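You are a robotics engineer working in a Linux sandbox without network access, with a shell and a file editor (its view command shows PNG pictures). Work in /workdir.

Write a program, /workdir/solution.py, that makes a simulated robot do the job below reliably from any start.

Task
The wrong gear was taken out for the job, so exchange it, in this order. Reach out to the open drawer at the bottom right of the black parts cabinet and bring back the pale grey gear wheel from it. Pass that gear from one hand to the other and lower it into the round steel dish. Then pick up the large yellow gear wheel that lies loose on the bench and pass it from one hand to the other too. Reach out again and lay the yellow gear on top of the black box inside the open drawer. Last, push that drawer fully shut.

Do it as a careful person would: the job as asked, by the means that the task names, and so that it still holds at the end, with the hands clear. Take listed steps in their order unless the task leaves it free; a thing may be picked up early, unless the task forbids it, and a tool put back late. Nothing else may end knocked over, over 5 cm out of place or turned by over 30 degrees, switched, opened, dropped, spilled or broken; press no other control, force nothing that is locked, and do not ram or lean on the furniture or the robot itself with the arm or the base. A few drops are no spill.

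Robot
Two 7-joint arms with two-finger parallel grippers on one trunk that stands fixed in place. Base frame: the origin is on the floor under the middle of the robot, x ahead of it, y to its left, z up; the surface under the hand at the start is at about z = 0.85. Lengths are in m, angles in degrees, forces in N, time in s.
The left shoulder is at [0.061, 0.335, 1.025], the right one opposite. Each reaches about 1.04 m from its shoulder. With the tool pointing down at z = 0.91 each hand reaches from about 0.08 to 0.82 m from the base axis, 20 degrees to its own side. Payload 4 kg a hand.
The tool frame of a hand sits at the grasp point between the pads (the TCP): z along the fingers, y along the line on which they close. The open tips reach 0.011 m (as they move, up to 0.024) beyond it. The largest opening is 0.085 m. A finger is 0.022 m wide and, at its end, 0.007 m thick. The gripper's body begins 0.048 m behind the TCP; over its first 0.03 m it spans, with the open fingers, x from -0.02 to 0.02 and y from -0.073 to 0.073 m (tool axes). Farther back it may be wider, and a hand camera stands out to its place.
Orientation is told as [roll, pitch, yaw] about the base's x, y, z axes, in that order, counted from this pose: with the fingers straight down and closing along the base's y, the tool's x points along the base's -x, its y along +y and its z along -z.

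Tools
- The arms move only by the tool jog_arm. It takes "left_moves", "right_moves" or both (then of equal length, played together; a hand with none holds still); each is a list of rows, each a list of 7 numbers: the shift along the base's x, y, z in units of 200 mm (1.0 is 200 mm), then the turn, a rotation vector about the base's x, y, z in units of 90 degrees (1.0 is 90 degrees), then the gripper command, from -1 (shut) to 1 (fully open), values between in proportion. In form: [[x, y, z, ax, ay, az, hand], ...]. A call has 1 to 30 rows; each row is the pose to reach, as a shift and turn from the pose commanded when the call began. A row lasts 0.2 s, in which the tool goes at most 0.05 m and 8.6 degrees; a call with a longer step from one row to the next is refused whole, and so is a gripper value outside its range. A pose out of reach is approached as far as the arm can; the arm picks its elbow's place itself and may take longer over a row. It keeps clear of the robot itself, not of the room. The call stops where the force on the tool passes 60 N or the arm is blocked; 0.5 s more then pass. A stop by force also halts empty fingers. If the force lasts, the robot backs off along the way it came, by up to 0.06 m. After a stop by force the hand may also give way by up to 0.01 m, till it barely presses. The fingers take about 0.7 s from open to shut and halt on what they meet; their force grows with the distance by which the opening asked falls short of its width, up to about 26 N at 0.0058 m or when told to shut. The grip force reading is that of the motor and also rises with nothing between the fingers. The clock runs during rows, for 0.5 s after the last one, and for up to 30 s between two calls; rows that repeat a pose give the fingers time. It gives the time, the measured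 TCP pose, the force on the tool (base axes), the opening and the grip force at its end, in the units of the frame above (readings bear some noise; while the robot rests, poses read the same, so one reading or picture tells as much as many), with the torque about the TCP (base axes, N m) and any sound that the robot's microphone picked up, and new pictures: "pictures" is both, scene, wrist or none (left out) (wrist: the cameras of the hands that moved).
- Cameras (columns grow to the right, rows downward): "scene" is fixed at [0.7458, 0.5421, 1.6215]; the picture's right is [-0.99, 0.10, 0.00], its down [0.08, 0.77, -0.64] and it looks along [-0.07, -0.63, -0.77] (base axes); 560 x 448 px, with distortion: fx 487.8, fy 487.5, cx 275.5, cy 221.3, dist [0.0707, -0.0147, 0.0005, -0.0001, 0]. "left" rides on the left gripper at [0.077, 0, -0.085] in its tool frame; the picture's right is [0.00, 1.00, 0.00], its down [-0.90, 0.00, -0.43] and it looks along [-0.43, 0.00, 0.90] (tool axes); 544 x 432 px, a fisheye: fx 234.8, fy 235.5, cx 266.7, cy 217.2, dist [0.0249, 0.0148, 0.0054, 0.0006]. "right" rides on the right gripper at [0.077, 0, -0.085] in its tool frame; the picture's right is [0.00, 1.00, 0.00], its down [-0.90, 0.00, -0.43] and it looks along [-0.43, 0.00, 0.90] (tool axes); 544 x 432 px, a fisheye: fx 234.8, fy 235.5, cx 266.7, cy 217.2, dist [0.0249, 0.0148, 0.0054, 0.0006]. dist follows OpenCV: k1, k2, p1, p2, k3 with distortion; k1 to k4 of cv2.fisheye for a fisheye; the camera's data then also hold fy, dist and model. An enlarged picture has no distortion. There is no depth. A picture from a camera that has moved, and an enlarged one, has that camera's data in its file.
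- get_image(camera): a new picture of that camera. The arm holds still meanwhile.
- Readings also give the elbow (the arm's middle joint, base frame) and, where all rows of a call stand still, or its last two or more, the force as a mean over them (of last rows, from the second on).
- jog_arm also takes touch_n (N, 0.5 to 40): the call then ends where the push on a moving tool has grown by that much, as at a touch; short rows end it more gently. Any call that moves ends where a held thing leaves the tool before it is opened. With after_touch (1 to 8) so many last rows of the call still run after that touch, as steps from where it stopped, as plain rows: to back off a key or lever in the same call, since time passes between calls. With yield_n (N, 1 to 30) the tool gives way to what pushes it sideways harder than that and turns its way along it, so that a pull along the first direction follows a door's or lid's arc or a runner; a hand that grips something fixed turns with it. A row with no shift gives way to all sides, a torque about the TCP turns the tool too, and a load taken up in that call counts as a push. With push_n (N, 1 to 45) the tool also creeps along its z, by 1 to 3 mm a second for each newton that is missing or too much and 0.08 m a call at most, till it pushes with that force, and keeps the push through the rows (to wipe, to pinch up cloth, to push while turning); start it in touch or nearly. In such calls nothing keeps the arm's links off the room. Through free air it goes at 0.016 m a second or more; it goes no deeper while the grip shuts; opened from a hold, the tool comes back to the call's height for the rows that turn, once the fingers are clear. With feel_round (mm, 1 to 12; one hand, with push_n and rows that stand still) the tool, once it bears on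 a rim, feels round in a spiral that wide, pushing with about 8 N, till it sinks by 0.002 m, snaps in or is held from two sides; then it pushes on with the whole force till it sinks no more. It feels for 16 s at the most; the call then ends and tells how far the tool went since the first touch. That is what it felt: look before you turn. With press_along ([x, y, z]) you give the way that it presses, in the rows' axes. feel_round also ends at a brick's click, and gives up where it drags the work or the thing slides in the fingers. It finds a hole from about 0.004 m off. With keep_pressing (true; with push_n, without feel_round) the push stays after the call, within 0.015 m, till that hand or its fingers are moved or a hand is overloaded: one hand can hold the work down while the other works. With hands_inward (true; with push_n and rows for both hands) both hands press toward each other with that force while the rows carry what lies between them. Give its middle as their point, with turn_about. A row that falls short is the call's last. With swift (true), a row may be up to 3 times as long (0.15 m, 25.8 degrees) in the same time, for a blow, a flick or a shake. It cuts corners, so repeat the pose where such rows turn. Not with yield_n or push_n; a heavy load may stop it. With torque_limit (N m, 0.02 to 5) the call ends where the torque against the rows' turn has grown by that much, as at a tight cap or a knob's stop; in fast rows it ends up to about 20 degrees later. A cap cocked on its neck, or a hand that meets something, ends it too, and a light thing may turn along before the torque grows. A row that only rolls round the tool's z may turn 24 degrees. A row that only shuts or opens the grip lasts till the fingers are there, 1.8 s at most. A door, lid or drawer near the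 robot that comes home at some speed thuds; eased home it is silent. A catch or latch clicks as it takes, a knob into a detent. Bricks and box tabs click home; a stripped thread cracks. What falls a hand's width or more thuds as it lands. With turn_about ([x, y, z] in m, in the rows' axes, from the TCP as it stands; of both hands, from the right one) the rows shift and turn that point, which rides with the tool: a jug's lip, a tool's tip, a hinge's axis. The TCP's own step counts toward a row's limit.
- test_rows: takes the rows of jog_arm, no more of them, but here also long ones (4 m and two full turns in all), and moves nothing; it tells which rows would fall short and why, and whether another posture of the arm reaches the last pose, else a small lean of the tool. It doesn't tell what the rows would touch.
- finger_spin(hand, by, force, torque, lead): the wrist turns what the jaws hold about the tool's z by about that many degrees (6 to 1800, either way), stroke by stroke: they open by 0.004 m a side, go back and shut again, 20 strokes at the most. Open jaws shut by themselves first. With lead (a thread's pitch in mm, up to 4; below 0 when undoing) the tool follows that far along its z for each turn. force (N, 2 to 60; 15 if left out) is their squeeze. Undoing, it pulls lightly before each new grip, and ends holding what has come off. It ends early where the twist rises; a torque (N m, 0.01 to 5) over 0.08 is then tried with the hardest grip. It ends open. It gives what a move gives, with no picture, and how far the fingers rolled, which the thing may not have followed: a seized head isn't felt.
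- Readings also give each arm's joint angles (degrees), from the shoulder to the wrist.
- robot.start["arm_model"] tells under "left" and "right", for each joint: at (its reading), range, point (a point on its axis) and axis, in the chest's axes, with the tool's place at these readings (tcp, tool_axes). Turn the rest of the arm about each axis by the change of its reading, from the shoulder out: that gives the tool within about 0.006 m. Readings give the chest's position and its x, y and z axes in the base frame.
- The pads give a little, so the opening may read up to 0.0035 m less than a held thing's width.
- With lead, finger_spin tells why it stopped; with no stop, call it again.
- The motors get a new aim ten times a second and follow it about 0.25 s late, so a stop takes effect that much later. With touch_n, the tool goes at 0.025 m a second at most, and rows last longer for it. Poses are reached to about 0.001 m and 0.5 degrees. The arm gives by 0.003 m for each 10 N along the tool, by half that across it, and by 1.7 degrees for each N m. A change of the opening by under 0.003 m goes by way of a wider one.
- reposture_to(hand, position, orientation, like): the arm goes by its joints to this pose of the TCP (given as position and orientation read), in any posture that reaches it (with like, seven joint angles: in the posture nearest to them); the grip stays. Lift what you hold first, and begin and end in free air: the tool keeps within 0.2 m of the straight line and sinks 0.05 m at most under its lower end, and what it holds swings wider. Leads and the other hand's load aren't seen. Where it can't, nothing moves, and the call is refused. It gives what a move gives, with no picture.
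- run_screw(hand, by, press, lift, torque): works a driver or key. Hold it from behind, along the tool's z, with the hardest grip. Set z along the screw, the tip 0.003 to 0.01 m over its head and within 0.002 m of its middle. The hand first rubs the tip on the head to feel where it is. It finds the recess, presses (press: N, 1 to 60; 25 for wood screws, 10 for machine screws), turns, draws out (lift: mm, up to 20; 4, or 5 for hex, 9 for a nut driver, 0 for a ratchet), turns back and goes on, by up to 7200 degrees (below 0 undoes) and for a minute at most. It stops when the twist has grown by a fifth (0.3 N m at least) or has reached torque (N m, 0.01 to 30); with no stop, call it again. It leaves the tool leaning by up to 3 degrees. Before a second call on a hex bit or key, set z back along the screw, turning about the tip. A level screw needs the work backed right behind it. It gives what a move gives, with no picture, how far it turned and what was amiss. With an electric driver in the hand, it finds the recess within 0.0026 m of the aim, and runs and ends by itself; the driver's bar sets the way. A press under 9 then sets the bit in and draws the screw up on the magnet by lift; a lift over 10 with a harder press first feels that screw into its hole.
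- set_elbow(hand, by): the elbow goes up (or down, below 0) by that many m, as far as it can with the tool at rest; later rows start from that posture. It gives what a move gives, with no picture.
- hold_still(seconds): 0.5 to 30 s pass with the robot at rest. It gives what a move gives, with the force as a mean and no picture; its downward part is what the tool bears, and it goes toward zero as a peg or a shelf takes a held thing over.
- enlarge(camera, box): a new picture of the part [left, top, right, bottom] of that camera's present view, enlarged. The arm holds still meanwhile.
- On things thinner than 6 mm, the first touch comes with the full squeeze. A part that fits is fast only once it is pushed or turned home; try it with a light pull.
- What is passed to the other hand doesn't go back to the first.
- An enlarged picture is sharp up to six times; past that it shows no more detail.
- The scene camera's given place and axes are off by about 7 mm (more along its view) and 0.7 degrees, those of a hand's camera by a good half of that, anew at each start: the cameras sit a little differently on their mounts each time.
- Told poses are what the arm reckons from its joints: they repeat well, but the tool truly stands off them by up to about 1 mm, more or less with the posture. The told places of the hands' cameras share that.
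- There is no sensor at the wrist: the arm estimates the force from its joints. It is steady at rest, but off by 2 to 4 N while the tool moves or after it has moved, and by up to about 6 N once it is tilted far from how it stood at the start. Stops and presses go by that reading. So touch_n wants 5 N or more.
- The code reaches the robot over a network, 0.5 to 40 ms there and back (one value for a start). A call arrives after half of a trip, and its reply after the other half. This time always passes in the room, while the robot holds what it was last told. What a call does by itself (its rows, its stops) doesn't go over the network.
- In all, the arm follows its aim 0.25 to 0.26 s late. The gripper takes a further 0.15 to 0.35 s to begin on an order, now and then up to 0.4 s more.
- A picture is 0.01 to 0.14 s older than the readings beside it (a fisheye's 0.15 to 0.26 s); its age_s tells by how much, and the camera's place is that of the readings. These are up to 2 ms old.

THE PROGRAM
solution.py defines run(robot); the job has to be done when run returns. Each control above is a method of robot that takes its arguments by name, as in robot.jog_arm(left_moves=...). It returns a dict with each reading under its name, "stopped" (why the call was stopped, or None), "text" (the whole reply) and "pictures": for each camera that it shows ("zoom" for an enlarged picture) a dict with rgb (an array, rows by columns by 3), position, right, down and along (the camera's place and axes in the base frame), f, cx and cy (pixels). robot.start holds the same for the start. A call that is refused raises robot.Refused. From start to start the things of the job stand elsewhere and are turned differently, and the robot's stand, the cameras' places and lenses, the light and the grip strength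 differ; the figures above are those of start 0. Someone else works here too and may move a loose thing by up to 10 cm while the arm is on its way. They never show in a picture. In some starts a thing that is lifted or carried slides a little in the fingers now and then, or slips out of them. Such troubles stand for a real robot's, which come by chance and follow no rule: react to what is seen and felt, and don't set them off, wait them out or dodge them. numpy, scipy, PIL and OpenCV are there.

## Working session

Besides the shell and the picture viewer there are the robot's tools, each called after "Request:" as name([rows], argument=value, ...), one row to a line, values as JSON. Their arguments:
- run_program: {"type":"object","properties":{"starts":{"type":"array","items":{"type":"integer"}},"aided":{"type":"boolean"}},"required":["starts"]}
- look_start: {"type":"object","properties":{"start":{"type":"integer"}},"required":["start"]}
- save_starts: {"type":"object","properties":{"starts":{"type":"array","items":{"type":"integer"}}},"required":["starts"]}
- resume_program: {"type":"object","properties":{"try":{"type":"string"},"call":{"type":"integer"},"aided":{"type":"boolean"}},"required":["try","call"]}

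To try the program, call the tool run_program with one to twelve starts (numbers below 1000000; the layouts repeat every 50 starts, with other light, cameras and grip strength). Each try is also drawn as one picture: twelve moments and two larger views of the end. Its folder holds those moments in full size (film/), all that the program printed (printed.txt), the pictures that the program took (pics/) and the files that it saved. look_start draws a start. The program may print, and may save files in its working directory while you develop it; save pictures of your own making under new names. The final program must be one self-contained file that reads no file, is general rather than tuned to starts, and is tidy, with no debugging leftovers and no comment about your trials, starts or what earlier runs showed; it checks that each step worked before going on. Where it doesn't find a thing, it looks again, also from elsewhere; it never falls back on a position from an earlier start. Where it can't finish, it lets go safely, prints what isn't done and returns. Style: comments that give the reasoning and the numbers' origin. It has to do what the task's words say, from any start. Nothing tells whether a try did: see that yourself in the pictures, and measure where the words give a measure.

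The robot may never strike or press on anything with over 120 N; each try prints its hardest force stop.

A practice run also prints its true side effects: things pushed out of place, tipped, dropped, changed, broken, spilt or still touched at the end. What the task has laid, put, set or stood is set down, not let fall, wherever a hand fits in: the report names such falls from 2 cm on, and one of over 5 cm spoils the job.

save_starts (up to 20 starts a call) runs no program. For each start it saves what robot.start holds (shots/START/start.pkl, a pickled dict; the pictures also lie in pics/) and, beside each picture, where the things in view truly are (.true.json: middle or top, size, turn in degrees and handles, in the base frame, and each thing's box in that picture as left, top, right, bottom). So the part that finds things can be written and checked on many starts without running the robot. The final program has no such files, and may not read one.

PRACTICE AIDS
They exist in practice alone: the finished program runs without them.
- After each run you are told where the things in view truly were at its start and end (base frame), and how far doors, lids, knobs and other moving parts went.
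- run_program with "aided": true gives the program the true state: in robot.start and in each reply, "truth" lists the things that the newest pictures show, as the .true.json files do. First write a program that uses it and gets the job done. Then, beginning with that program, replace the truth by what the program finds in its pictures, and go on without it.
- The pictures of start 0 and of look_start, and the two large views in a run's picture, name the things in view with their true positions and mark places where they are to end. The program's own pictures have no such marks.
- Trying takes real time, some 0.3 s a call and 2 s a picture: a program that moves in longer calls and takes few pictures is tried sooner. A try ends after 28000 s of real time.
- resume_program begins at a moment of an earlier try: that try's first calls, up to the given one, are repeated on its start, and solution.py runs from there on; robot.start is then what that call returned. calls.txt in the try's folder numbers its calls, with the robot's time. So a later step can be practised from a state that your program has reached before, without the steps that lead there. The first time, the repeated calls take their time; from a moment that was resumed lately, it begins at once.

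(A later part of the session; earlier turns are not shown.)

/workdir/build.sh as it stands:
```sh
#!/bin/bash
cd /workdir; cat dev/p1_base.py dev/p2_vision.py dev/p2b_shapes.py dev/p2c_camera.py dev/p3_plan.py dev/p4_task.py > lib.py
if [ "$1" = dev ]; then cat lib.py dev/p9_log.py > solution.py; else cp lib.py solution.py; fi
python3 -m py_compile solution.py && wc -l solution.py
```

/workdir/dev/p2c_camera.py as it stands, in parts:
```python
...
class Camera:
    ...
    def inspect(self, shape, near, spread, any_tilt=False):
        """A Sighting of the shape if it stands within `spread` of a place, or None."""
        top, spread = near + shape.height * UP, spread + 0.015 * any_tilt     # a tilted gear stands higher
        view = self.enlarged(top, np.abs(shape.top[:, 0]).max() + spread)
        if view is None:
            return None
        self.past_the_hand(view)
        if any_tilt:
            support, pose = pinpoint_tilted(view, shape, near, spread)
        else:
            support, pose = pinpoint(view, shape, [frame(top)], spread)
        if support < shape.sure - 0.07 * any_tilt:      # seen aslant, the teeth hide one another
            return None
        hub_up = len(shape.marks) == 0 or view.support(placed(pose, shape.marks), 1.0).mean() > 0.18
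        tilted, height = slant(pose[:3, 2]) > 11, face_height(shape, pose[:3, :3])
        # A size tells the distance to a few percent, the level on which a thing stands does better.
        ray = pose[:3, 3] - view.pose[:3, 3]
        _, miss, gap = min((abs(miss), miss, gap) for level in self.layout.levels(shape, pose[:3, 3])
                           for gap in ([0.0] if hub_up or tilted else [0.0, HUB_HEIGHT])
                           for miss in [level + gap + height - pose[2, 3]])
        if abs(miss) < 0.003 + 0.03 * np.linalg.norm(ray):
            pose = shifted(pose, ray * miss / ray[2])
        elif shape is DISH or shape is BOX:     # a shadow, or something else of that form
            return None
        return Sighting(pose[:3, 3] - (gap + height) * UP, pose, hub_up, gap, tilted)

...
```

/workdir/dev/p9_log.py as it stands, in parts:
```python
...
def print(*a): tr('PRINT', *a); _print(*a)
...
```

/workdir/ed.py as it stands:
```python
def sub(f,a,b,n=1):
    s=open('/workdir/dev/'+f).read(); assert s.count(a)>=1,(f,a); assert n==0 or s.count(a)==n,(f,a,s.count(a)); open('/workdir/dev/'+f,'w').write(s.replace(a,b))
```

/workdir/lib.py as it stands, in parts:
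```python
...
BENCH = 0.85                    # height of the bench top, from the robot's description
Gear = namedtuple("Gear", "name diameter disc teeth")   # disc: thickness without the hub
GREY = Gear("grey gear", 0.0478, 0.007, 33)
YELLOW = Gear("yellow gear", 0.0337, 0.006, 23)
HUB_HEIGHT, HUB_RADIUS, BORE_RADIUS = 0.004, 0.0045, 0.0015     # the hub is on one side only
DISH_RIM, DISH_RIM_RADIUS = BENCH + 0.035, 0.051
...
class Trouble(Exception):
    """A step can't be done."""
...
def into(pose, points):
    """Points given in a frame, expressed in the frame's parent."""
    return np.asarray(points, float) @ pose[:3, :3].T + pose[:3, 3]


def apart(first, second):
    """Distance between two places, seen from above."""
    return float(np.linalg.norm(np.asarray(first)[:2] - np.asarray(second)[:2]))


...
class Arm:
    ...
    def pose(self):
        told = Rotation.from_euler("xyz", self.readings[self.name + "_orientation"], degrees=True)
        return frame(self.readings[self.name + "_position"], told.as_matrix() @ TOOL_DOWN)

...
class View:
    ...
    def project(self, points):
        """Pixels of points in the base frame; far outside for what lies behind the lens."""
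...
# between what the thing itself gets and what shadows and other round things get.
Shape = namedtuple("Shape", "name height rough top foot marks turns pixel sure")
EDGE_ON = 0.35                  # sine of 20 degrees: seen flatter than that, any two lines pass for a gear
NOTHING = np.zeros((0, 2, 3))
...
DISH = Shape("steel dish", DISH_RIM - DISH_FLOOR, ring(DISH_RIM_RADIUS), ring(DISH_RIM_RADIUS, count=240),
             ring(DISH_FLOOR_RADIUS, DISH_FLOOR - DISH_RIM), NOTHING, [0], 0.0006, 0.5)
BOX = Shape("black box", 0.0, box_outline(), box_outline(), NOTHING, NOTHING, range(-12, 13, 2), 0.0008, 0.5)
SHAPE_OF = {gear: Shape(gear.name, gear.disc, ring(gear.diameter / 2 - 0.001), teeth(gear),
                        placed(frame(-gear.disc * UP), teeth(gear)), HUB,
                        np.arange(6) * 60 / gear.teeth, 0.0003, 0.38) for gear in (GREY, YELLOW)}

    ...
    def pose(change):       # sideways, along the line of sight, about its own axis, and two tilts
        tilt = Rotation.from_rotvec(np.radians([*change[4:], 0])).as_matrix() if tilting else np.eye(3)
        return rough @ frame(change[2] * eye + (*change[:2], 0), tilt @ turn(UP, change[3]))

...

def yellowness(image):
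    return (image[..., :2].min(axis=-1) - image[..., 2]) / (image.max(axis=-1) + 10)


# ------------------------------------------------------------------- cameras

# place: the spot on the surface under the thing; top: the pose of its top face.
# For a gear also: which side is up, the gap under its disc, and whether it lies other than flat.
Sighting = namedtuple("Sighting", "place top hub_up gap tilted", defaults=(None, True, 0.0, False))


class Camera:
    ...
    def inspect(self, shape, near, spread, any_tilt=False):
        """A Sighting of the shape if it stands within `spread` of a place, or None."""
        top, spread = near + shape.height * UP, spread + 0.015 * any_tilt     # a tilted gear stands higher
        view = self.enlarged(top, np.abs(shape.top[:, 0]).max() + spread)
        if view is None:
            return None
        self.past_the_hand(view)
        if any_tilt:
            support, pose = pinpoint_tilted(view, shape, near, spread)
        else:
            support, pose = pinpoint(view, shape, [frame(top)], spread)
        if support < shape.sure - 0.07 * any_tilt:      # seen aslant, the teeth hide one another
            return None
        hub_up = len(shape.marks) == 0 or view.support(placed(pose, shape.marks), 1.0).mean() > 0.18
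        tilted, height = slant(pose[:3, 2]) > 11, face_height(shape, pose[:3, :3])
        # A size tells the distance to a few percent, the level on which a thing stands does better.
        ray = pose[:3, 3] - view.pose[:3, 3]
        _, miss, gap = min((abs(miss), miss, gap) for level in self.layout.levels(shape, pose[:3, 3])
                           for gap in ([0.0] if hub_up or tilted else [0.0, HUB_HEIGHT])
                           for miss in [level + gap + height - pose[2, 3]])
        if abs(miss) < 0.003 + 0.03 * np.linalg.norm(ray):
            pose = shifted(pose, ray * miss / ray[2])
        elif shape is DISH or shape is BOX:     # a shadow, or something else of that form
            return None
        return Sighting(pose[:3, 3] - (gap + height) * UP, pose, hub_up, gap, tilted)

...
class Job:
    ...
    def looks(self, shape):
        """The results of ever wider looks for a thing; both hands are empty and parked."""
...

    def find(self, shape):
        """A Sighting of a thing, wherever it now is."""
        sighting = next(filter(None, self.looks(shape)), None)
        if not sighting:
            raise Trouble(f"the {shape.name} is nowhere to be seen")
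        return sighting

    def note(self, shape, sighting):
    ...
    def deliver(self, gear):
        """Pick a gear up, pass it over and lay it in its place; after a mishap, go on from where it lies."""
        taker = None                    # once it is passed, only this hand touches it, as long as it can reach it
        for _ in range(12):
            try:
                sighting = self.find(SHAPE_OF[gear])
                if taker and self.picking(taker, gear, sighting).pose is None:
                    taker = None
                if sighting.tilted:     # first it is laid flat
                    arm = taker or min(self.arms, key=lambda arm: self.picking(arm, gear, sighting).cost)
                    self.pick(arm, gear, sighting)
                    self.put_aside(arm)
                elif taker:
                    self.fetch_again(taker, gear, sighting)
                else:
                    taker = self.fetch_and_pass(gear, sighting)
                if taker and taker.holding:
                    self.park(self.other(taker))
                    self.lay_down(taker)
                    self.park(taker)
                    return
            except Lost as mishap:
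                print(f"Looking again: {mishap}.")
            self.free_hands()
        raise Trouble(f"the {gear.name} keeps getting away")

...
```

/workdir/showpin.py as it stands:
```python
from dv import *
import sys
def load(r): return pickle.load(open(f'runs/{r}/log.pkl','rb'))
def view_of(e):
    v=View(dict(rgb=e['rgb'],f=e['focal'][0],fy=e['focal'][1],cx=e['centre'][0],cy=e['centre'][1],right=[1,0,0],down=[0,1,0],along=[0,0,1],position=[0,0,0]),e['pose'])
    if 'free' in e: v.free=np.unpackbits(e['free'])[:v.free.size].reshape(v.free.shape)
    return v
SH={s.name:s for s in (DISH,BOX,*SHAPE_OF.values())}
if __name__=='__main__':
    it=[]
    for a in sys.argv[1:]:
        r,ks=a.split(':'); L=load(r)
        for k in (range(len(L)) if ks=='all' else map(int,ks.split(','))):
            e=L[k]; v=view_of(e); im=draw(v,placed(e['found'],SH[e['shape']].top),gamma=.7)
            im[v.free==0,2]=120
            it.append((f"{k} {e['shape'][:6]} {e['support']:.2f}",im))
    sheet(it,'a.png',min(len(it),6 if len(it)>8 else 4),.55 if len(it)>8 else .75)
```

```bash
cd /workdir && sed 's/np\.//g; s/float64//' runs/023_start54/trace.txt | cut -c1-125 | awk '/find yellow/{f++} f==1' | grep -v "inspect.*None err None" | head -50;  sed 's/np\.//g; s/float64//' runs/023_start54/trace.txt | cut -c1-125 | grep "inspect scene (" | head -6; grep -n "slipped" -A32 runs/023_start54/trace.txt | sed 's/np\.//g; s/float64//'| grep -v "None err None\|pin" | cut -c1-140
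```

```text
 213.7 #126 find yellow gear
 213.7 #126 search yellow gear
 213.7 #128   pin20 yellow gear 0.32 hub 0.56 z 0.8526 ([0.665, -0.365, 0.855], 0)
 213.7 #129   pin21 yellow gear 0.32 hub 0.55 z 0.8521 ([0.665, -0.365, 0.855], 0)
 213.7 #130   pin22 yellow gear 0.08 hub 0.30 z 0.8359 ([0.665, -0.365, 0.855], 0)
 213.7 #131   pin23 yellow gear 0.03 hub 0.48 z 0.9030 ([0.665, -0.365, 0.855], 0)
 213.7 #132   pin- rejected yellow gear
 213.7 #133   pin- rejected yellow gear
 213.7 #134   pin24 yellow gear 0.02 hub 0.23 z 0.8976 ([0.665, -0.365, 0.855], 0)
 213.7 #135   pin25 yellow gear 0.08 hub 0.25 z 0.8305 ([0.665, -0.365, 0.855], 0)
 213.7 #136   pin26 yellow gear 0.15 hub 0.12 z 0.8480 ([0.665, -0.365, 0.855], 0)
 213.7 #137   pin27 yellow gear 0.17 hub 0.08 z 0.9199 ([0.665, -0.365, 0.855], 0)
 213.7 #138   pin28 yellow gear 0.03 hub 0.32 z 0.9172 ([0.665, -0.365, 0.855], 0)
 213.7 #139   pin29 yellow gear 0.13 hub 0.13 z 0.9200 ([0.665, -0.365, 0.855], 0)
 213.7 #141   pin30 yellow gear 0.06 hub 0.26 z 0.8351 ([0.665, -0.365, 0.855], 0)
 213.7 #141   pin31 yellow gear 0.13 hub 0.40 z 0.9311 ([0.665, -0.365, 0.855], 0)
 213.7 #141   pin32 yellow gear 0.29 hub 0.04 z 0.8980 ([0.665, -0.365, 0.855], 0)
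 213.7 #141   pin33 yellow gear 0.18 hub 0.03 z 0.8809 ([0.665, -0.365, 0.855], 0)
 213.7 #141   pin34 yellow gear 0.11 hub 0.10 z 0.8842 ([0.665, -0.365, 0.855], 0)
 213.7 #141   pin- rejected yellow gear
 213.7 #142   pin35 yellow gear 0.03 hub 0.01 z 0.8880 ([0.665, -0.365, 0.855], 0)
 213.7 #142   pin- rejected yellow gear
 213.7 #142   pin36 yellow gear 0.06 hub 0.10 z 0.9536 ([0.665, -0.365, 0.855], 0)
 213.7 #142   pin- rejected yellow gear
 213.7 #142   pin- rejected yellow gear
 213.7 #142   pin37 yellow gear 0.15 hub 0.50 z 0.9140 ([0.665, -0.365, 0.855], 0)
 213.7 #143   pin38 yellow gear 0.09 hub 0.09 z 0.8485 ([0.665, -0.365, 0.855], 0)
 213.7 #143   pin- rejected yellow gear
 213.7 #143   pin- rejected yellow gear
 213.7 #143   pin- rejected yellow gear
 213.7 #143   pin39 yellow gear 0.03 hub 0.73 z 0.8165 ([0.665, -0.365, 0.855], 0)
 213.7 #143   pin- rejected yellow gear
 213.7 #144   pin- rejected yellow gear
 213.7 #144   pin- rejected yellow gear
 213.7 #144   pin- rejected yellow gear
 213.7 #144   pin- rejected yellow gear
 213.7 #144   pin- rejected yellow gear
 213.7 #144   pin- rejected yellow gear
 213.7 #145   pin- rejected yellow gear
 213.7 #145   pin- rejected yellow gear
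 213.7 #145   pin40 yellow gear 0.09 hub 0.15 z 0.8663 ([0.665, -0.365, 0.855], 0)
 213.7 #145   pin- rejected yellow gear
 213.7 #145   pin- rejected yellow gear
 213.7 #145   pin- rejected yellow gear
 213.7 #146   pin- rejected yellow gear
 213.7 #146   pin- rejected yellow gear
 213.7 #146   pin- rejected yellow gear
 213.7 #146   pin- rejected yellow gear
 213.7 #146   pin- rejected yellow gear
 213.7 #146   pin- rejected yellow gear
  60.2 #25  inspect scene ([0.8162, -0.1888, 0.898], True_, 0) err [-6.8, -7.8]
  60.2 #28  inspect scene ([0.3961, 0.2718, 0.854], True, 0) err [-5.9, -6.2]
  60.2 #30  inspect scene ([0.8229, -0.1814, 0.898], True_, 0) err [-0.1, -0.4]
 109.8 #62  inspect scene ([0.6548, -0.0894, 0.85], True_, 0) err [-1.2, -4.4]
 681.1 #346  inspect scene ([0.3973, 0.2716, 0.854], False_, 84) err [-267.7, 636.6]
1294.9 #593  inspect scene ([0.3972, 0.2714, 0.854], False_, 85) err [-267.8, 636.4]
35:  99.6 #56 PRINT Looking again: the grey gear slipped from the right hand.
36-  99.6 #56 free_hands
37- 100.9 #57  fingers right (0.04,) 0.04 lag [0.0, 0.0, -0.6] [0.6682, -0.1134, 1.0127]
38- 109.8 #60 find grey gear
39- 109.8 #60 search grey gear
41- 109.8 #62  inspect scene ([0.6548, -0.0894, 0.85], True_, 0) err [-1.2, -4.4]
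42- 109.8 #62 pick right grey gear 
43- 112.7 #63  fingers right (0.0678,) 0.0681 lag [0.1, -0.1, 0.1] [0.2501, -0.5601, 1.0601]
45- 123.6 #69  inspect right ([0.6567, -0.0861, 0.85], True_, 0) err [0.7, -1.1]
47- 126.5 #72  inspect right ([0.6569, -0.0858, 0.85], True_, 0) err [0.9, -0.8]
48- 127.7 #73  stance right cost 0 lean 0 head 0 stretch 0.669
49- 129.9 #75   jog right {'touch_n': 12} True miss [-0.0, -0.4, -0.4] [-1.3, -1.1, 1.0]
50- 131.4 #76   jog right {'touch_n': 8} True miss [0.6, 0.1, 2.3] [-2.8, -2.0, 4.6]
51- 133.8 #78  fingers right (0,) 0.0473 lag [-0.0, -0.3, -0.1] [0.6569, -0.0861, 0.8714]
53- 137.0 #82  grip right moved [-0.2, 0.0, -0.2] [0.1, 0.5] w 0.0473 err [0.7, 0.2, -2.5]
54- 137.0 #82 hand_over right
55- 140.6 #83  fingers left (0.0698,) 0.0705 lag [0.0, -0.1, 0.1] [0.25, 0.5599, 1.0601]
57- 156.9 #92  grip right moved [0.4, -0.0, 0.4] [-0.1, -0.1] w 0.0473 err [-1.3, 1.7, -0.5]
58- 163.8 #95  fingers left (0,) 0.0473 lag [0.2, 0.3, 0.1] [0.5799, -0.01, 1.0196]
59- 164.9 #96  fingers right (0.0638,) 0.064 lag [0.0, 0.1, 0.0] [0.5798, -0.0419, 1.0197]
60- 175.4 #100 lay_down left
62- 176.5 #102  grip left moved [1.8, -0.1, 0.3] [0.1, -0.2] w 0.0473 err [0.2, 2.3, -1.8]
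64- 187.3 #107  inspect left ([0.4023, 0.278, 0.854], True, 0) err [0.3, 0.0]
66- 188.4 #109  grip left moved [0.1, -0.0, 0.2] [-0.1, 0.4] w 0.0473 err [1.1, 0.0, 1.9]
```

```bash
cd /workdir && sed 's/np\.//g; s/float64//' runs/023_start54/trace.txt | cut -c1-135 | sed -n '66,90p' | head -18;  sed 's/np\.//g; s/float64//' runs/023_start54/trace.txt | cut -c1-125 | awk '/find yellow/{f++} f>=1 && f<=2' | grep -v "None err None\|pin-\|gear 0\.[012]\|gear -0"; python3 showpin.py 023_start54:20,21,19,$(grep -B12 -m1 "inspect.*False_, [0-9][0-9])" runs/023_start54/trace.txt | grep "gear 0\.[3-9]" | tail -1 | sed 's/.*pin\([0-9]*\).*/\1/')
```

```text
 188.4 #109  grip left moved [0.1, -0.0, 0.2] [-0.1, 0.4] w 0.0473 err [1.1, 0.0, 1.9]
 193.3 #112   pin17 steel dish 0.94 hub 0.00 z 0.8847 ([0.402, 0.278, 0.867], 0)
 193.3 #112  inspect left ([0.4041, 0.278, 0.854], True, 0) err [2.1, 0.0]
 194.4 #114   pin18 grey gear 0.72 hub 0.00 z 0.9052 ([0.402, 0.278, 0.9], 180)
 194.4 #114  grip left moved [-0.1, 0.0, -0.1] [0.1, -0.1] w 0.0473 err [0.4, -0.3, 1.7]
 197.9 #115  stance left cost 28 lean 0 head 0 stretch 0.382
 200.5 #117   jog left {'touch_n': 12} True miss [0.2, -0.6, 0.5] [-0.2, 0.1, 3.2]
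 202.6 #118 stopped jog_arm stopped in row 6 (left hand): the force on the tool changed by as much as was asked; the c
 202.6 #118   jog left {'touch_n': 8} False miss [-0.4, 0.4, 3.4] [0.8, -0.9, 2.1]
 204.4 #120  fingers left (0.0563,) 0.0567 lag [0.2, -0.1, 0.0] [0.4021, 0.2784, 0.8749]
 207.8 #124   pin19 grey gear 0.97 hub 0.01 z 0.8656 ([0.403, 0.278, 0.859], 180)
 207.8 #124  inspect left ([0.4039, 0.279, 0.854], False_, 0) err [0.9, 1.0]
 213.7 #126 find yellow gear
 213.7 #126 search yellow gear
 213.7 #128   pin20 yellow gear 0.32 hub 0.56 z 0.8526 ([0.665, -0.365, 0.855], 0)
 213.7 #128  inspect scene None err None
 213.7 #129   pin21 yellow gear 0.32 hub 0.55 z 0.8521 ([0.665, -0.365, 0.855], 0)
 213.7 #129  inspect scene None err None
 213.7 #126 find yellow gear
 213.7 #126 search yellow gear
 213.7 #128   pin20 yellow gear 0.32 hub 0.56 z 0.8526 ([0.665, -0.365, 0.855], 0)
 213.7 #129   pin21 yellow gear 0.32 hub 0.55 z 0.8521 ([0.665, -0.365, 0.855], 0)
 294.4 #165   pin49 yellow gear 0.32 hub 0.00 z 0.8463 ([0.665, -0.365, 0.855], 0)
 294.4 #165  inspect left ([0.3998, 0.2635, 0.8285], False_, 78) err [-265.2, 628.5]
 304.7 #167 pick left yellow gear 
 306.1 #168  fingers left (0.0537,) 0.0536 lag [0.3, 0.1, -0.2] [0.2503, 0.5601, 1.0598]
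 314.0 #172   pin55 steel dish 0.94 hub 0.00 z 0.8846 ([0.402, 0.278, 0.867], 0)
 314.0 #172  inspect left ([0.4048, 0.2795, 0.854], True, 0) err [2.8, 1.5]
 315.1 #174   pin60 yellow gear 0.33 hub 0.01 z 0.8432 ([0.665, -0.365, 0.855], 0)
 315.1 #174  inspect left ([0.3825, 0.2854, 0.8271], False_, 45) err [-282.5, 650.4]
 321.6 #177 PRINT Looking again: the yellow gear has moved.
 321.6 #177 free_hands
 333.6 #181 find yellow gear
 333.6 #181 search yellow gear
 333.6 #183   pin67 yellow gear 0.32 hub 0.55 z 0.8521 ([0.665, -0.365, 0.855], 0)
 333.6 #184   pin68 yellow gear 0.32 hub 0.55 z 0.8523 ([0.665, -0.365, 0.855], 0)
 465.5 #239   pin109 yellow gear 0.34 hub -0.05 z 0.8765 ([0.665, -0.365, 0.855], 0)
 465.5 #239  inspect left ([0.4163, 0.2845, 0.854], False_, 91) err [-248.7, 649.5]
 475.8 #241 pick left yellow gear 
 476.6 #242  fingers left (0.0537,) 0.0536 lag [0.0, 0.1, 0.2] [0.25, 0.5601, 1.0602]
 484.4 #246   pin115 steel dish 0.94 hub 0.00 z 0.8839 ([0.398, 0.283, 0.867], 0)
 484.4 #246  inspect left ([0.4004, 0.2848, 0.854], True, 0) err [2.4, 1.8]
 485.5 #248   pin116 yellow gear 0.34 hub 0.03 z 0.8723 ([0.665, -0.365, 0.855], 0)
 485.5 #248  inspect left ([0.4158, 0.2826, 0.854], False_, 93) err [-249.2, 647.6]
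 491.8 #251   pin122 yellow gear 0.38 hub 0.03 z 0.8809 ([0.665, -0.365, 0.855], 0)
 491.8 #251  inspect left ([0.4244, 0.2825, 0.8645], False_, 93) err [-240.6, 647.5]
 491.8 #251 PRINT Looking again: the yellow gear has moved.
 491.8 #251 free_hands
```

View /workdir/a.png

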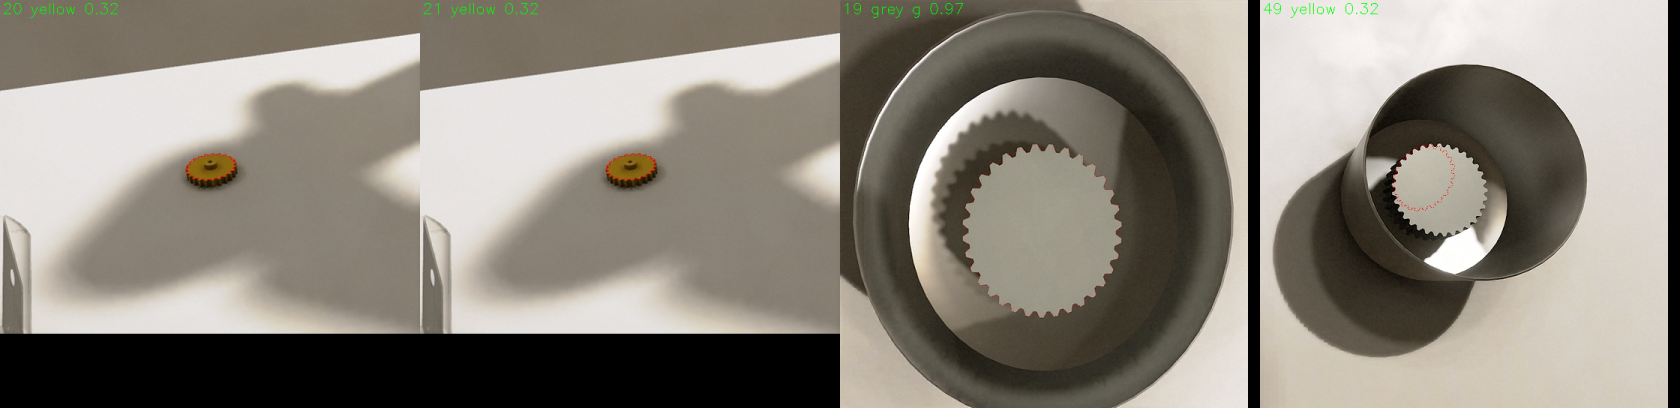

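```bash
cd /workdir && cat > t16.py <<'E'
from showpin import *
import os
out={}
for r in sorted(os.listdir('runs')):
    if r<'018': continue
    for e in load(r):
        if 'gear' not in e['shape'] or e['support']<.3 or not e['truth']: continue
        v=view_of(e); sh=SH[e['shape']]
        px=v.project(into(e['found'],0.65*sh.rough[:,0])).T[::-1]
        t=np.median(ndimage.map_coordinates(yellowness(v.rgb.astype(float)),px,order=0))
        ok=np.linalg.norm(e['found'][:3,3]-e['truth']['centre'])<.05
        out.setdefault((e['shape'],bool(ok)),[]).append(round(float(t),2))
for k,v in out.items(): v=np.sort(v); print(k,len(v),v[:6],v[-6:])
E
python3 t16.py
```

```text
('grey gear', True) 507 [-0.15 -0.14 -0.14 -0.14 -0.11 -0.09] [0.23 0.23 0.23 0.23 0.23 0.23]
('yellow gear', True) 434 [0.3  0.31 0.31 0.32 0.33 0.33] [0.78 0.79 0.79 0.79 0.79 0.83]
('yellow gear', False) 36 [-0.01  0.02  0.05  0.05  0.06  0.07] [0.12 0.12 0.12 0.12 0.12 0.19]
```

```bash
cd /workdir && sed -i 's/t=np.median(ndimage.map_coordinates(yellowness(v.rgb.astype(float)),px,order=0))/Y=yellowness(v.rgb.astype(float)); t=np.median(ndimage.map_coordinates(Y,px,order=0))-np.median(Y[v.rgb.any(axis=2)])/' t16.py && python3 t16.py
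```

```text
('grey gear', True) 507 [-0.11 -0.09 -0.09 -0.08 -0.08 -0.08] [0.1  0.12 0.12 0.12 0.13 0.13]
('yellow gear', True) 434 [0.21 0.21 0.21 0.22 0.23 0.23] [0.82 0.82 0.84 0.84 0.85 0.87]
('yellow gear', False) 36 [-0.04 -0.04 -0.03 -0.02 -0.01 -0.01] [0.03 0.03 0.06 0.06 0.06 0.08]
```

```bash
cd /workdir && cat > e9.py <<'E'
from ed import sub
sub('p1_base.py', '''Gear = namedtuple("Gear", "name diameter disc teeth")   # disc: thickness without the hub
GREY = Gear("grey gear", 0.0478, 0.007, 33)
YELLOW = Gear("yellow gear", 0.0337, 0.006, 23)
''', '''# disc: the thickness without the hub. tints: limits on how much yellower than its surroundings
# it looks; under any light pale grey comes to 0.13 at most, yellow to 0.2 at least.
Gear = namedtuple("Gear", "name diameter disc teeth tints")
GREY = Gear("grey gear", 0.0478, 0.007, 33, (-np.inf, 0.3))
YELLOW = Gear("yellow gear", 0.0337, 0.006, 23, (0.12, np.inf))
''')
sub('p2b_shapes.py', '''Shape = namedtuple("Shape", "name height rough top foot marks turns pixel sure")
''', '''Shape = namedtuple("Shape", "name height rough top foot marks turns pixel sure tints", defaults=[(-np.inf, np.inf)])
''')
sub('p2b_shapes.py', '''NOTHING, [0], 0.0006, 0.5)''', '''NOTHING, [0], 0.0006, 0.62)''')
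sub('p2b_shapes.py', '''0.0003, 0.38) for gear''', '''0.0003, 0.38, gear.tints) for gear''')
sub('p2c_camera.py', '''def yellowness(image):
    return (image[..., :2].min(axis=-1) - image[..., 2]) / (image.max(axis=-1) + 10)
''', '''def yellowness(image):
    return (image[..., :2].min(axis=-1) - image[..., 2]) / (image.max(axis=-1) + 10)


def tint(view, points):
    """How much yellower these points look than the picture as a whole, which carries the colour cast."""
    everywhere = yellowness(view.rgb.astype(float))
    there = ndimage.map_coordinates(everywhere, view.project(points).T[::-1], order=0)
    return np.median(there) - np.median(everywhere[view.rgb.any(axis=2)])
''')
sub('p2c_camera.py', '''        if support < shape.sure - 0.07 * any_tilt:      # seen aslant, the teeth hide one another
            return None
''', '''        if support < shape.sure - 0.08 * (any_tilt or not self.arm):    # aslant or from afar, teeth show less well
            return None
        if not shape.tints[0] < tint(view, into(pose, 0.65 * shape.rough[:, 0])) < shape.tints[1]:
            return None                 # both gears have the same teeth
''')
sub('p4_task.py', '''    def find(self, shape):
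        """A Sighting of a thing, wherever it now is."""
        sighting = next(filter(None, self.looks(shape)), None)
        if not sighting:
            raise Trouble(f"the {shape.name} is nowhere to be seen")
        return sighting
''', '''    def find(self, shape, tried=None):
        """A Sighting of a thing, wherever it now is. One that only repeats what was `tried` in vain comes last."""
        sighting = None
        for sighting in filter(None, self.looks(shape)):
            if tried is None or apart(sighting.place, tried.place) > 0.002:
                break
        if sighting is None:
            raise Trouble(f"the {shape.name} is nowhere to be seen")
        return sighting
''')
sub('p4_task.py', '''        for _ in range(12):
            try:
                sighting = self.find(SHAPE_OF[gear])
''', '''        sighting = None
        for _ in range(12):
            try:
                sighting = self.find(SHAPE_OF[gear], tried=sighting)
''')
E
python3 e9.py; ./build.sh dev; awk 'length>120{print FILENAME": "FNR": "length}' lib.py; grep -n "def deliver" -A32 lib.py
```

```text
1339 solution.py
1029:    def deliver(self, gear):
1030-        """Pick a gear up, pass it over and lay it in its place; after a mishap, go on from where it lies."""
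1031-        taker = None                    # once it is passed, only this hand touches it, as long as it can reach it
1032-        sighting = None
1033-        for _ in range(12):
1034-            try:
1035-                sighting = self.find(SHAPE_OF[gear], tried=sighting)
1036-                if taker and self.picking(taker, gear, sighting).pose is None:
1037-                    taker = None
1038-                if sighting.tilted:     # first it is laid flat
1039-                    arm = taker or min(self.arms, key=lambda arm: self.picking(arm, gear, sighting).cost)
1040-                    self.pick(arm, gear, sighting)
1041-                    self.put_aside(arm)
1042-                elif taker:
1043-                    self.fetch_again(taker, gear, sighting)
1044-                else:
1045-                    taker = self.fetch_and_pass(gear, sighting)
1046-                if taker and taker.holding:
1047-                    self.park(self.other(taker))
1048-                    self.lay_down(taker)
1049-                    self.park(taker)
1050-                    return
1051-            except Lost as mishap:
1052-                print(f"Looking again: {mishap}.")
1053-            self.free_hands()
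1054-        raise Trouble(f"the {gear.name} keeps getting away")
1055-
1056-    def fetch_and_pass(self, gear, sighting):
1057-        """Gives the hand that has the gear in the end, or None if it was only brought nearer."""
1058-        # A hand that leans by over 44 degrees leaves no room for a second one at its side.
1059-        leans = range(0, 45 if gear is YELLOW else 59, 2)
1060-        picks = {arm: self.picking(arm, gear, sighting, leans=leans).cost for arm in self.arms}
1061-        lays = {arm: self.taking(arm, gear, gear is GREY or not sighting.hub_up).cost for arm in self.arms}
```

```bash
cd /workdir && cat > e10.py <<'E'
from ed import sub
sub('p4_task.py', '''        sighting = None
        for _ in range(12):
            try:
                sighting = self.find(SHAPE_OF[gear], tried=sighting)
''', '''        tried = None
        for _ in range(12):
            sighting, tried = self.find(SHAPE_OF[gear], tried), None
            try:
''')
sub('p4_task.py', '''                print(f"Looking again: {mishap}.")
''', '''                print(f"Looking again: {mishap}.")
                tried = sighting
''')
sub('p2c_camera.py', '''        elif shape is DISH or shape is BOX:     # a shadow, or something else of that form
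            return None
''', '''        elif shape is DISH or shape is BOX or pose[2, 3] - height < BENCH:
            return None                 # a shadow or a likeness; only a gear may lie higher, on something else
''')
E
python3 e10.py; ./build.sh dev
```

```text
1340 solution.py
```

Request:
run_program(starts=[54,104,106,113,117,109], aided=true)

```text
start 54: the program ran to its end; ended at 319 s after 186 calls; force stops 0; side effects: none; picture: runs/024_start54/film.png
truly, at the start (base frame, m): large gear wheel middle [0.823, -0.181, 0.903], turned -90.0 degrees; parts dish middle [0.402, 0.278, 0.867], turned 62.0 degrees; large gear wheel middle [0.665, -0.365, 0.855], turned -85.0 degrees; project box middle [0.827, -0.179, 0.886], turned -90.0 degrees; bottom-row far-right drawer middle [0.853, -0.179, 0.889], slid to 0.115 (shut 0.0, open 0.118); sweep button middle [0.537, 0.358, 0.883], slid to -0.0 (shut 0.0, open 0.003); battery pack middle [0.591, 0.362, 0.896], turned -90.0 degrees; servo tester switch middle [0.537, 0.394, 0.882], turned to -12.0 degrees (shut -12.0, open 12.0); servo tester middle [0.565, 0.4, 0.884], turned -90.0 degrees; servo horn middle [0.599, 0.428, 0.921], turned to -0.0 degrees (shut -92.0, open 92.0); servo angle dial middle [0.541, 0.438, 0.889], turned to -0.0 degrees (shut -90.0, open 90.0); jumper wire middle [0.506, 0.478, 0.852], turned 50.0 degrees
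truly, at the end (base frame, m): large gear wheel middle [0.403, 0.279, 0.859], turned 12.0 degrees; parts dish middle [0.402, 0.278, 0.867], turned 62.0 degrees; large gear wheel middle [0.944, -0.181, 0.903], turned -128.0 degrees; project box middle [0.941, -0.179, 0.886], turned -90.0 degrees; bottom-row far-right drawer middle [0.968, -0.179, 0.889], slid to -0.0 (shut 0.0, open 0.118); jumper wire middle [0.506, 0.478, 0.852], turned 50.0 degrees; jumper wire middle [0.529, 0.601, 0.852], turned -55.0 degrees; servo angle dial middle [0.541, 0.438, 0.889], turned to -0.0 degrees (shut -90.0, open 90.0); flux brush middle [0.538, 0.675, 0.866], turned -32.0 degrees; alcohol dispenser dish middle [0.55, 0.75, 0.95], slid to -0.0 (shut 0.0, open 0.007); servo tester switch middle [0.537, 0.394, 0.882], turned to -12.0 degrees (shut -12.0, open 12.0); practice board middle [0.57, 0.54, 0.858], turned -86.0 degrees; jumper wire middle [0.57, 0.629, 0.852], turned -15.0 degrees; sweep button middle [0.537, 0.358, 0.883], slid to -0.0 (shut 0.0, open 0.003); alcohol dispenser middle [0.55, 0.75, 0.894], turned -90.0 degrees; servo horn middle [0.599, 0.428, 0.921], turned to -0.0 degrees (shut -92.0, open 92.0)
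truly, parts that move: bottom-row far-right drawer slides from 0 (shut) to 118 (open) mm: 115 at the start, 0 to 115 on the way, -0 at the end; sweep button slides from 0 (shut) to 3 (open) mm: -0 at the start, -0 to -0 on the way, -0 at the end; servo tester switch turns from -12 (shut) to 12 (open) degrees: -12 at the start, -12 to -12 on the way, -12 at the end; servo horn turns from -92 (shut) to 92 (open) degrees: -0 at the start, -0 to -0 on the way, -0 at the end; servo angle dial turns from -90 (shut) to 90 (open) degrees: -0 at the start, -0 to -0 on the way, -0 at the end; alcohol dispenser dish slides from 0 (shut) to 7 (open) mm: -0 at the start, -0 to -0 on the way, -0 at the end; fourth-lowest-row far-right drawer slides from 0 (shut) to 118 (open) mm: 0 at the start, 0 to 0 on the way, 0 at the end; fifth-lowest-row far-right drawer slides from 0 (shut) to 118 (open) mm: 4 at the start, 4 to 4 on the way, 4 at the end
The gears are exchanged and the drawer is shut.

start 104: the program ran to its end; ended at 321 s after 185 calls; force stops 0; side effects: none; picture: runs/024_start104/film.png
truly, at the start (base frame, m): large gear wheel middle [0.823, -0.181, 0.903], turned -90.0 degrees; parts dish middle [0.402, 0.278, 0.867], turned 62.0 degrees; large gear wheel middle [0.665, -0.365, 0.855], turned -85.0 degrees; project box middle [0.827, -0.179, 0.886], turned -90.0 degrees; bottom-row far-right drawer middle [0.853, -0.179, 0.889], slid to 0.115 (shut 0.0, open 0.118); sweep button middle [0.537, 0.358, 0.883], slid to -0.0 (shut 0.0, open 0.003); battery pack middle [0.591, 0.362, 0.896], turned -90.0 degrees; servo tester switch middle [0.537, 0.394, 0.882], turned to -12.0 degrees (shut -12.0, open 12.0); servo tester middle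 [0.565, 0.4, 0.884], turned -90.0 degrees; servo horn middle [0.599, 0.428, 0.921], turned to -0.0 degrees (shut -92.0, open 92.0); servo angle dial middle [0.541, 0.438, 0.889], turned to -0.0 degrees (shut -90.0, open 90.0); jumper wire middle [0.506, 0.478, 0.852], turned 50.0 degrees
truly, at the end (base frame, m): large gear wheel middle [0.403, 0.278, 0.859], turned 0.0 degrees; parts dish middle [0.402, 0.278, 0.867], turned 62.0 degrees; large gear wheel middle [0.947, -0.18, 0.903], turned -124.0 degrees; project box middle [0.941, -0.179, 0.886], turned -90.0 degrees; bottom-row far-right drawer middle [0.968, -0.179, 0.889], slid to -0.0 (shut 0.0, open 0.118); jumper wire middle [0.529, 0.601, 0.852], turned -55.0 degrees; servo angle dial middle [0.541, 0.438, 0.889], turned to -0.0 degrees (shut -90.0, open 90.0); flux brush middle [0.538, 0.675, 0.866], turned -32.0 degrees; alcohol dispenser dish middle [0.55, 0.75, 0.95], slid to -0.0 (shut 0.0, open 0.007); servo tester switch middle [0.537, 0.394, 0.882], turned to -12.0 degrees (shut -12.0, open 12.0); practice board middle [0.57, 0.54, 0.858], turned -86.0 degrees; jumper wire middle [0.57, 0.629, 0.852], turned -15.0 degrees; sweep button middle [0.537, 0.358, 0.883], slid to -0.0 (shut 0.0, open 0.003); alcohol dispenser middle [0.55, 0.75, 0.894], turned -90.0 degrees; servo horn middle [0.599, 0.428, 0.921], turned to -0.0 degrees (shut -92.0, open 92.0); servo tester middle [0.565, 0.4, 0.884], turned -90.0 degrees
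truly, parts that move: bottom-row far-right drawer slides from 0 (shut) to 118 (open) mm: 115 at the start, -0 to 115.2 on the way, -0 at the end; sweep button slides from 0 (shut) to 3 (open) mm: -0 at the start, -0 to -0 on the way, -0 at the end; servo tester switch turns from -12 (shut) to 12 (open) degrees: -12 at the start, -12 to -12 on the way, -12 at the end; servo horn turns from -92 (shut) to 92 (open) degrees: -0 at the start, -0 to -0 on the way, -0 at the end; servo angle dial turns from -90 (shut) to 90 (open) degrees: -0 at the start, -0 to -0 on the way, -0 at the end; alcohol dispenser dish slides from 0 (shut) to 7 (open) mm: -0 at the start, -0 to -0 on the way, -0 at the end; fourth-lowest-row far-right drawer slides from 0 (shut) to 118 (open) mm: 0 at the start, 0 to 0 on the way, 0 at the end; fifth-lowest-row far-right drawer slides from 0 (shut) to 118 (open) mm: 4 at the start, 4 to 4 on the way, 4 at the end
The gears are exchanged and the drawer is shut.

start 106: the program ran to its end; ended at 330 s after 187 calls; force stops 0; side effects: none; picture: runs/024_start106/film.png
truly, at the start (base frame, m): large gear wheel middle [0.773, -0.231, 0.903], turned -90.0 degrees; parts dish middle [0.49, 0.17, 0.867], turned -68.0 degrees; large gear wheel middle [0.506, -0.349, 0.855], turned -14.0 degrees; project box middle [0.777, -0.229, 0.886], turned -90.0 degrees; bottom-row far-right drawer middle [0.803, -0.229, 0.889], slid to 0.115 (shut 0.0, open 0.118); sweep button middle [0.487, 0.308, 0.883], slid to -0.0 (shut 0.0, open 0.003); battery pack middle [0.541, 0.312, 0.896], turned -90.0 degrees; servo tester switch middle [0.487, 0.344, 0.882], turned to -12.0 degrees (shut -12.0, open 12.0); servo horn middle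 [0.549, 0.378, 0.921], turned to -0.0 degrees (shut -92.0, open 92.0); servo tester middle [0.515, 0.35, 0.884], turned -90.0 degrees; servo angle dial middle [0.491, 0.388, 0.889], turned to -0.0 degrees (shut -90.0, open 90.0)
truly, at the end (base frame, m): large gear wheel middle [0.491, 0.17, 0.859], turned 0.0 degrees; parts dish middle [0.49, 0.17, 0.867], turned -68.0 degrees; large gear wheel middle [0.889, -0.23, 0.903], turned -81.0 degrees; project box middle [0.891, -0.23, 0.886], turned -90.0 degrees; bottom-row far-right drawer middle [0.919, -0.229, 0.889], slid to 0.0 (shut 0.0, open 0.118); alcohol dispenser dish middle [0.5, 0.7, 0.95], slid to -0.0 (shut 0.0, open 0.007); flux brush middle [0.488, 0.625, 0.866], turned -32.0 degrees; alcohol dispenser middle [0.5, 0.7, 0.894], turned -90.0 degrees; jumper wire middle [0.52, 0.579, 0.852], turned -15.0 degrees; practice board middle [0.52, 0.49, 0.858], turned -86.0 degrees; servo angle dial middle [0.491, 0.388, 0.889], turned to -0.0 degrees (shut -90.0, open 90.0); servo tester switch middle [0.487, 0.344, 0.882], turned to -12.0 degrees (shut -12.0, open 12.0); servo horn middle [0.549, 0.378, 0.921], turned to -0.0 degrees (shut -92.0, open 92.0); three-way terminal block middle [0.578, 0.515, 0.857], turned -62.0 degrees; servo tester middle [0.515, 0.35, 0.884], turned -90.0 degrees; sweep button middle [0.487, 0.308, 0.883], slid to -0.0 (shut 0.0, open 0.003)
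truly, parts that move: bottom-row far-right drawer slides from 0 (shut) to 118 (open) mm: 115 at the start, -0 to 115 on the way, 0 at the end; sweep button slides from 0 (shut) to 3 (open) mm: -0 at the start, -0 to -0 on the way, -0 at the end; servo tester switch turns from -12 (shut) to 12 (open) degrees: -12 at the start, -12 to -12 on the way, -12 at the end; servo horn turns from -92 (shut) to 92 (open) degrees: -0 at the start, -0 to -0 on the way, -0 at the end; servo angle dial turns from -90 (shut) to 90 (open) degrees: -0 at the start, -0 to -0 on the way, -0 at the end; fifth-lowest-row far-left drawer slides from 0 (shut) to 118 (open) mm: 0 at the start, 0 to 0 on the way, 0 at the end; fourth-lowest-row far-left drawer slides from 0 (shut) to 118 (open) mm: 0 at the start, 0 to 0 on the way, 0 at the end; alcohol dispenser dish slides from 0 (shut) to 7 (open) mm: -0 at the start, -0 to -0 on the way, -0 at the end
The gears are exchanged and the drawer is shut.

start 113: the program ran to its end; ended at 324 s after 183 calls; force stops 0; side effects: none; picture: runs/024_start113/film.png
truly, at the start (base frame, m): large gear wheel middle [0.823, -0.181, 0.903], turned -90.0 degrees; parts dish middle [0.352, 0.247, 0.867], turned 1.0 degrees; large gear wheel middle [0.561, -0.405, 0.855], turned -7.0 degrees; project box middle [0.827, -0.179, 0.886], turned -90.0 degrees; bottom-row far-right drawer middle [0.853, -0.179, 0.889], slid to 0.115 (shut 0.0, open 0.118); sweep button middle [0.537, 0.358, 0.883], slid to -0.0 (shut 0.0, open 0.003); battery pack middle [0.591, 0.362, 0.896], turned -90.0 degrees; servo tester switch middle [0.537, 0.394, 0.882], turned to -12.0 degrees (shut -12.0, open 12.0)
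truly, at the end (base frame, m): large gear wheel middle [0.353, 0.247, 0.859], turned 0.0 degrees; parts dish middle [0.352, 0.247, 0.867], turned 1.0 degrees; large gear wheel middle [0.944, -0.179, 0.903], turned -60.0 degrees; project box middle [0.941, -0.179, 0.886], turned -90.0 degrees; bottom-row far-right drawer middle [0.968, -0.179, 0.889], slid to -0.0 (shut 0.0, open 0.118); servo angle dial middle [0.541, 0.438, 0.889], turned to -0.0 degrees (shut -90.0, open 90.0); flux brush middle [0.538, 0.675, 0.866], turned -32.0 degrees; alcohol dispenser dish middle [0.55, 0.75, 0.95], slid to -0.0 (shut 0.0, open 0.007); servo tester switch middle [0.537, 0.394, 0.882], turned to -12.0 degrees (shut -12.0, open 12.0); practice board middle [0.57, 0.54, 0.858], turned -86.0 degrees; sweep button middle [0.537, 0.358, 0.883], slid to -0.0 (shut 0.0, open 0.003); alcohol dispenser middle [0.55, 0.75, 0.894], turned -90.0 degrees; servo horn middle [0.599, 0.428, 0.921], turned to -0.0 degrees (shut -92.0, open 92.0); servo tester middle [0.565, 0.4, 0.884], turned -90.0 degrees; battery pack middle [0.591, 0.362, 0.896], turned -90.0 degrees; three-way terminal block middle [0.628, 0.565, 0.857], turned -62.0 degrees
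truly, parts that move: bottom-row far-right drawer slides from 0 (shut) to 118 (open) mm: 115 at the start, -0 to 115 on the way, -0 at the end; sweep button slides from 0 (shut) to 3 (open) mm: -0 at the start, -0 to -0 on the way, -0 at the end; servo tester switch turns from -12 (shut) to 12 (open) degrees: -12 at the start, -12 to -12 on the way, -12 at the end; servo angle dial turns from -90 (shut) to 90 (open) degrees: -0 at the start, -0 to -0 on the way, -0 at the end; servo horn turns from -92 (shut) to 92 (open) degrees: -0 at the start, -0 to -0 on the way, -0 at the end; alcohol dispenser dish slides from 0 (shut) to 7 (open) mm: -0 at the start, -0 to -0 on the way, -0 at the end; fourth-lowest-row far-right drawer slides from 0 (shut) to 118 (open) mm: 0 at the start, 0 to 0 on the way, 0 at the end; fifth-lowest-row far-right drawer slides from 0 (shut) to 118 (open) mm: 4 at the start, 4 to 4 on the way, 4 at the end
The gears are exchanged and the drawer is shut.

start 117: the program ran to its end; ended at 349 s after 210 calls; force stops 0; side effects: none; picture: runs/024_start117/film.png
truly, at the start (base frame, m): large gear wheel middle [0.923, -0.081, 0.903], turned -90.0 degrees; parts dish middle [0.689, 0.1, 0.867], turned -163.0 degrees; large gear wheel middle [0.781, -0.214, 0.855], turned -58.0 degrees; project box middle [0.927, -0.079, 0.886], turned -90.0 degrees; bottom-row far-right drawer middle [0.953, -0.079, 0.889], slid to 0.115 (shut 0.0, open 0.118)
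truly, at the end (base frame, m): large gear wheel middle [0.689, 0.099, 0.859], turned -169.0 degrees; parts dish middle [0.689, 0.099, 0.867], turned -163.0 degrees; large gear wheel middle [1.047, -0.078, 0.903], turned -124.0 degrees; project box middle [1.041, -0.079, 0.886], turned -90.0 degrees; bottom-row far-right drawer middle [1.069, -0.079, 0.889], slid to 0.0 (shut 0.0, open 0.118); servo angle dial middle [0.641, 0.538, 0.889], turned to -0.0 degrees (shut -90.0, open 90.0); servo tester switch middle [0.637, 0.494, 0.882], turned to -12.0 degrees (shut -12.0, open 12.0); sweep button middle [0.637, 0.458, 0.883], slid to -0.0 (shut 0.0, open 0.003)
truly, parts that move: bottom-row far-right drawer slides from 0 (shut) to 118 (open) mm: 115 at the start, -0 to 115 on the way, 0 at the end; sweep button slides from 0 (shut) to 3 (open) mm: -0 at the start, -0 to -0 on the way, -0 at the end; servo tester switch turns from -12 (shut) to 12 (open) degrees: -12 at the start, -12 to -12 on the way, -12 at the end; servo angle dial turns from -90 (shut) to 90 (open) degrees: -0 at the start, -0 to -0 on the way, -0 at the end; servo horn turns from -92 (shut) to 92 (open) degrees: -0 at the start, -0 to -0 on the way, -0 at the end; fourth-lowest-row far-right drawer slides from 0 (shut) to 118 (open) mm: 0 at the start, 0 to 0 on the way, 0 at the end; fifth-lowest-row far-right drawer slides from 0 (shut) to 118 (open) mm: 4 at the start, 4 to 4 on the way, 4 at the end; third-lowest-row far-right drawer slides from 0 (shut) to 118 (open) mm: 0 at the start, 0 to 0 on the way, 0 at the end
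The gears are exchanged and the drawer is shut.

start 109: the program ran to its end; ended at 329 s after 192 calls; force stops 0; side effects: none; picture: runs/024_start109/film.png
truly, at the start (base frame, m): large gear wheel middle [0.773, -0.081, 0.903], turned -90.0 degrees; parts dish middle [0.462, 0.021, 0.867], turned 78.0 degrees; large gear wheel middle [0.557, -0.374, 0.855], turned -86.0 degrees; project box middle [0.777, -0.079, 0.886], turned -90.0 degrees; bottom-row far-right drawer middle [0.803, -0.079, 0.889], slid to 0.115 (shut 0.0, open 0.118)
truly, at the end (base frame, m): large gear wheel middle [0.463, 0.02, 0.859], turned 12.0 degrees; parts dish middle [0.462, 0.021, 0.867], turned 78.0 degrees; large gear wheel middle [0.898, -0.079, 0.903], turned 10.0 degrees; project box middle [0.892, -0.079, 0.886], turned -90.0 degrees; bottom-row far-right drawer middle [0.919, -0.079, 0.889], slid to 0.0 (shut 0.0, open 0.118); servo angle dial middle [0.491, 0.538, 0.889], turned to -0.0 degrees (shut -90.0, open 90.0); servo tester switch middle [0.487, 0.494, 0.882], turned to -12.0 degrees (shut -12.0, open 12.0); sweep button middle [0.487, 0.458, 0.883], slid to -0.0 (shut 0.0, open 0.003); servo horn middle [0.549, 0.528, 0.921], turned to -0.0 degrees (shut -92.0, open 92.0); servo tester middle [0.515, 0.5, 0.884], turned -90.0 degrees; practice board middle [0.52, 0.64, 0.858], turned -86.0 degrees; battery pack middle [0.541, 0.462, 0.896], turned -90.0 degrees; flux brush middle [0.488, 0.775, 0.866], turned -32.0 degrees; alcohol dispenser dish middle [0.5, 0.85, 0.95], slid to -0.0 (shut 0.0, open 0.007); three-way terminal block middle [0.578, 0.665, 0.857], turned -62.0 degrees; alcohol dispenser middle [0.5, 0.85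, 0.894], turned -90.0 degrees
truly, parts that move: bottom-row far-right drawer slides from 0 (shut) to 118 (open) mm: 115 at the start, 0 to 115 on the way, 0 at the end; sweep button slides from 0 (shut) to 3 (open) mm: -0 at the start, -0 to -0 on the way, -0 at the end; servo tester switch turns from -12 (shut) to 12 (open) degrees: -12 at the start, -12 to -12 on the way, -12 at the end; servo horn turns from -92 (shut) to 92 (open) degrees: -0 at the start, -0 to -0 on the way, -0 at the end; servo angle dial turns from -90 (shut) to 90 (open) degrees: -0 at the start, -0 to -0 on the way, -0 at the end; fifth-lowest-row far-right drawer slides from 0 (shut) to 118 (open) mm: 4 at the start, 4 to 4 on the way, 4 at the end; fourth-lowest-row far-right drawer slides from 0 (shut) to 118 (open) mm: 0 at the start, 0 to 0 on the way, 0 at the end; motors drawer slides from 0 (shut) to 118 (open) mm: 0 at the start, 0 to 0 on the way, 0 at the end
The gears are exchanged and the drawer is shut.
```

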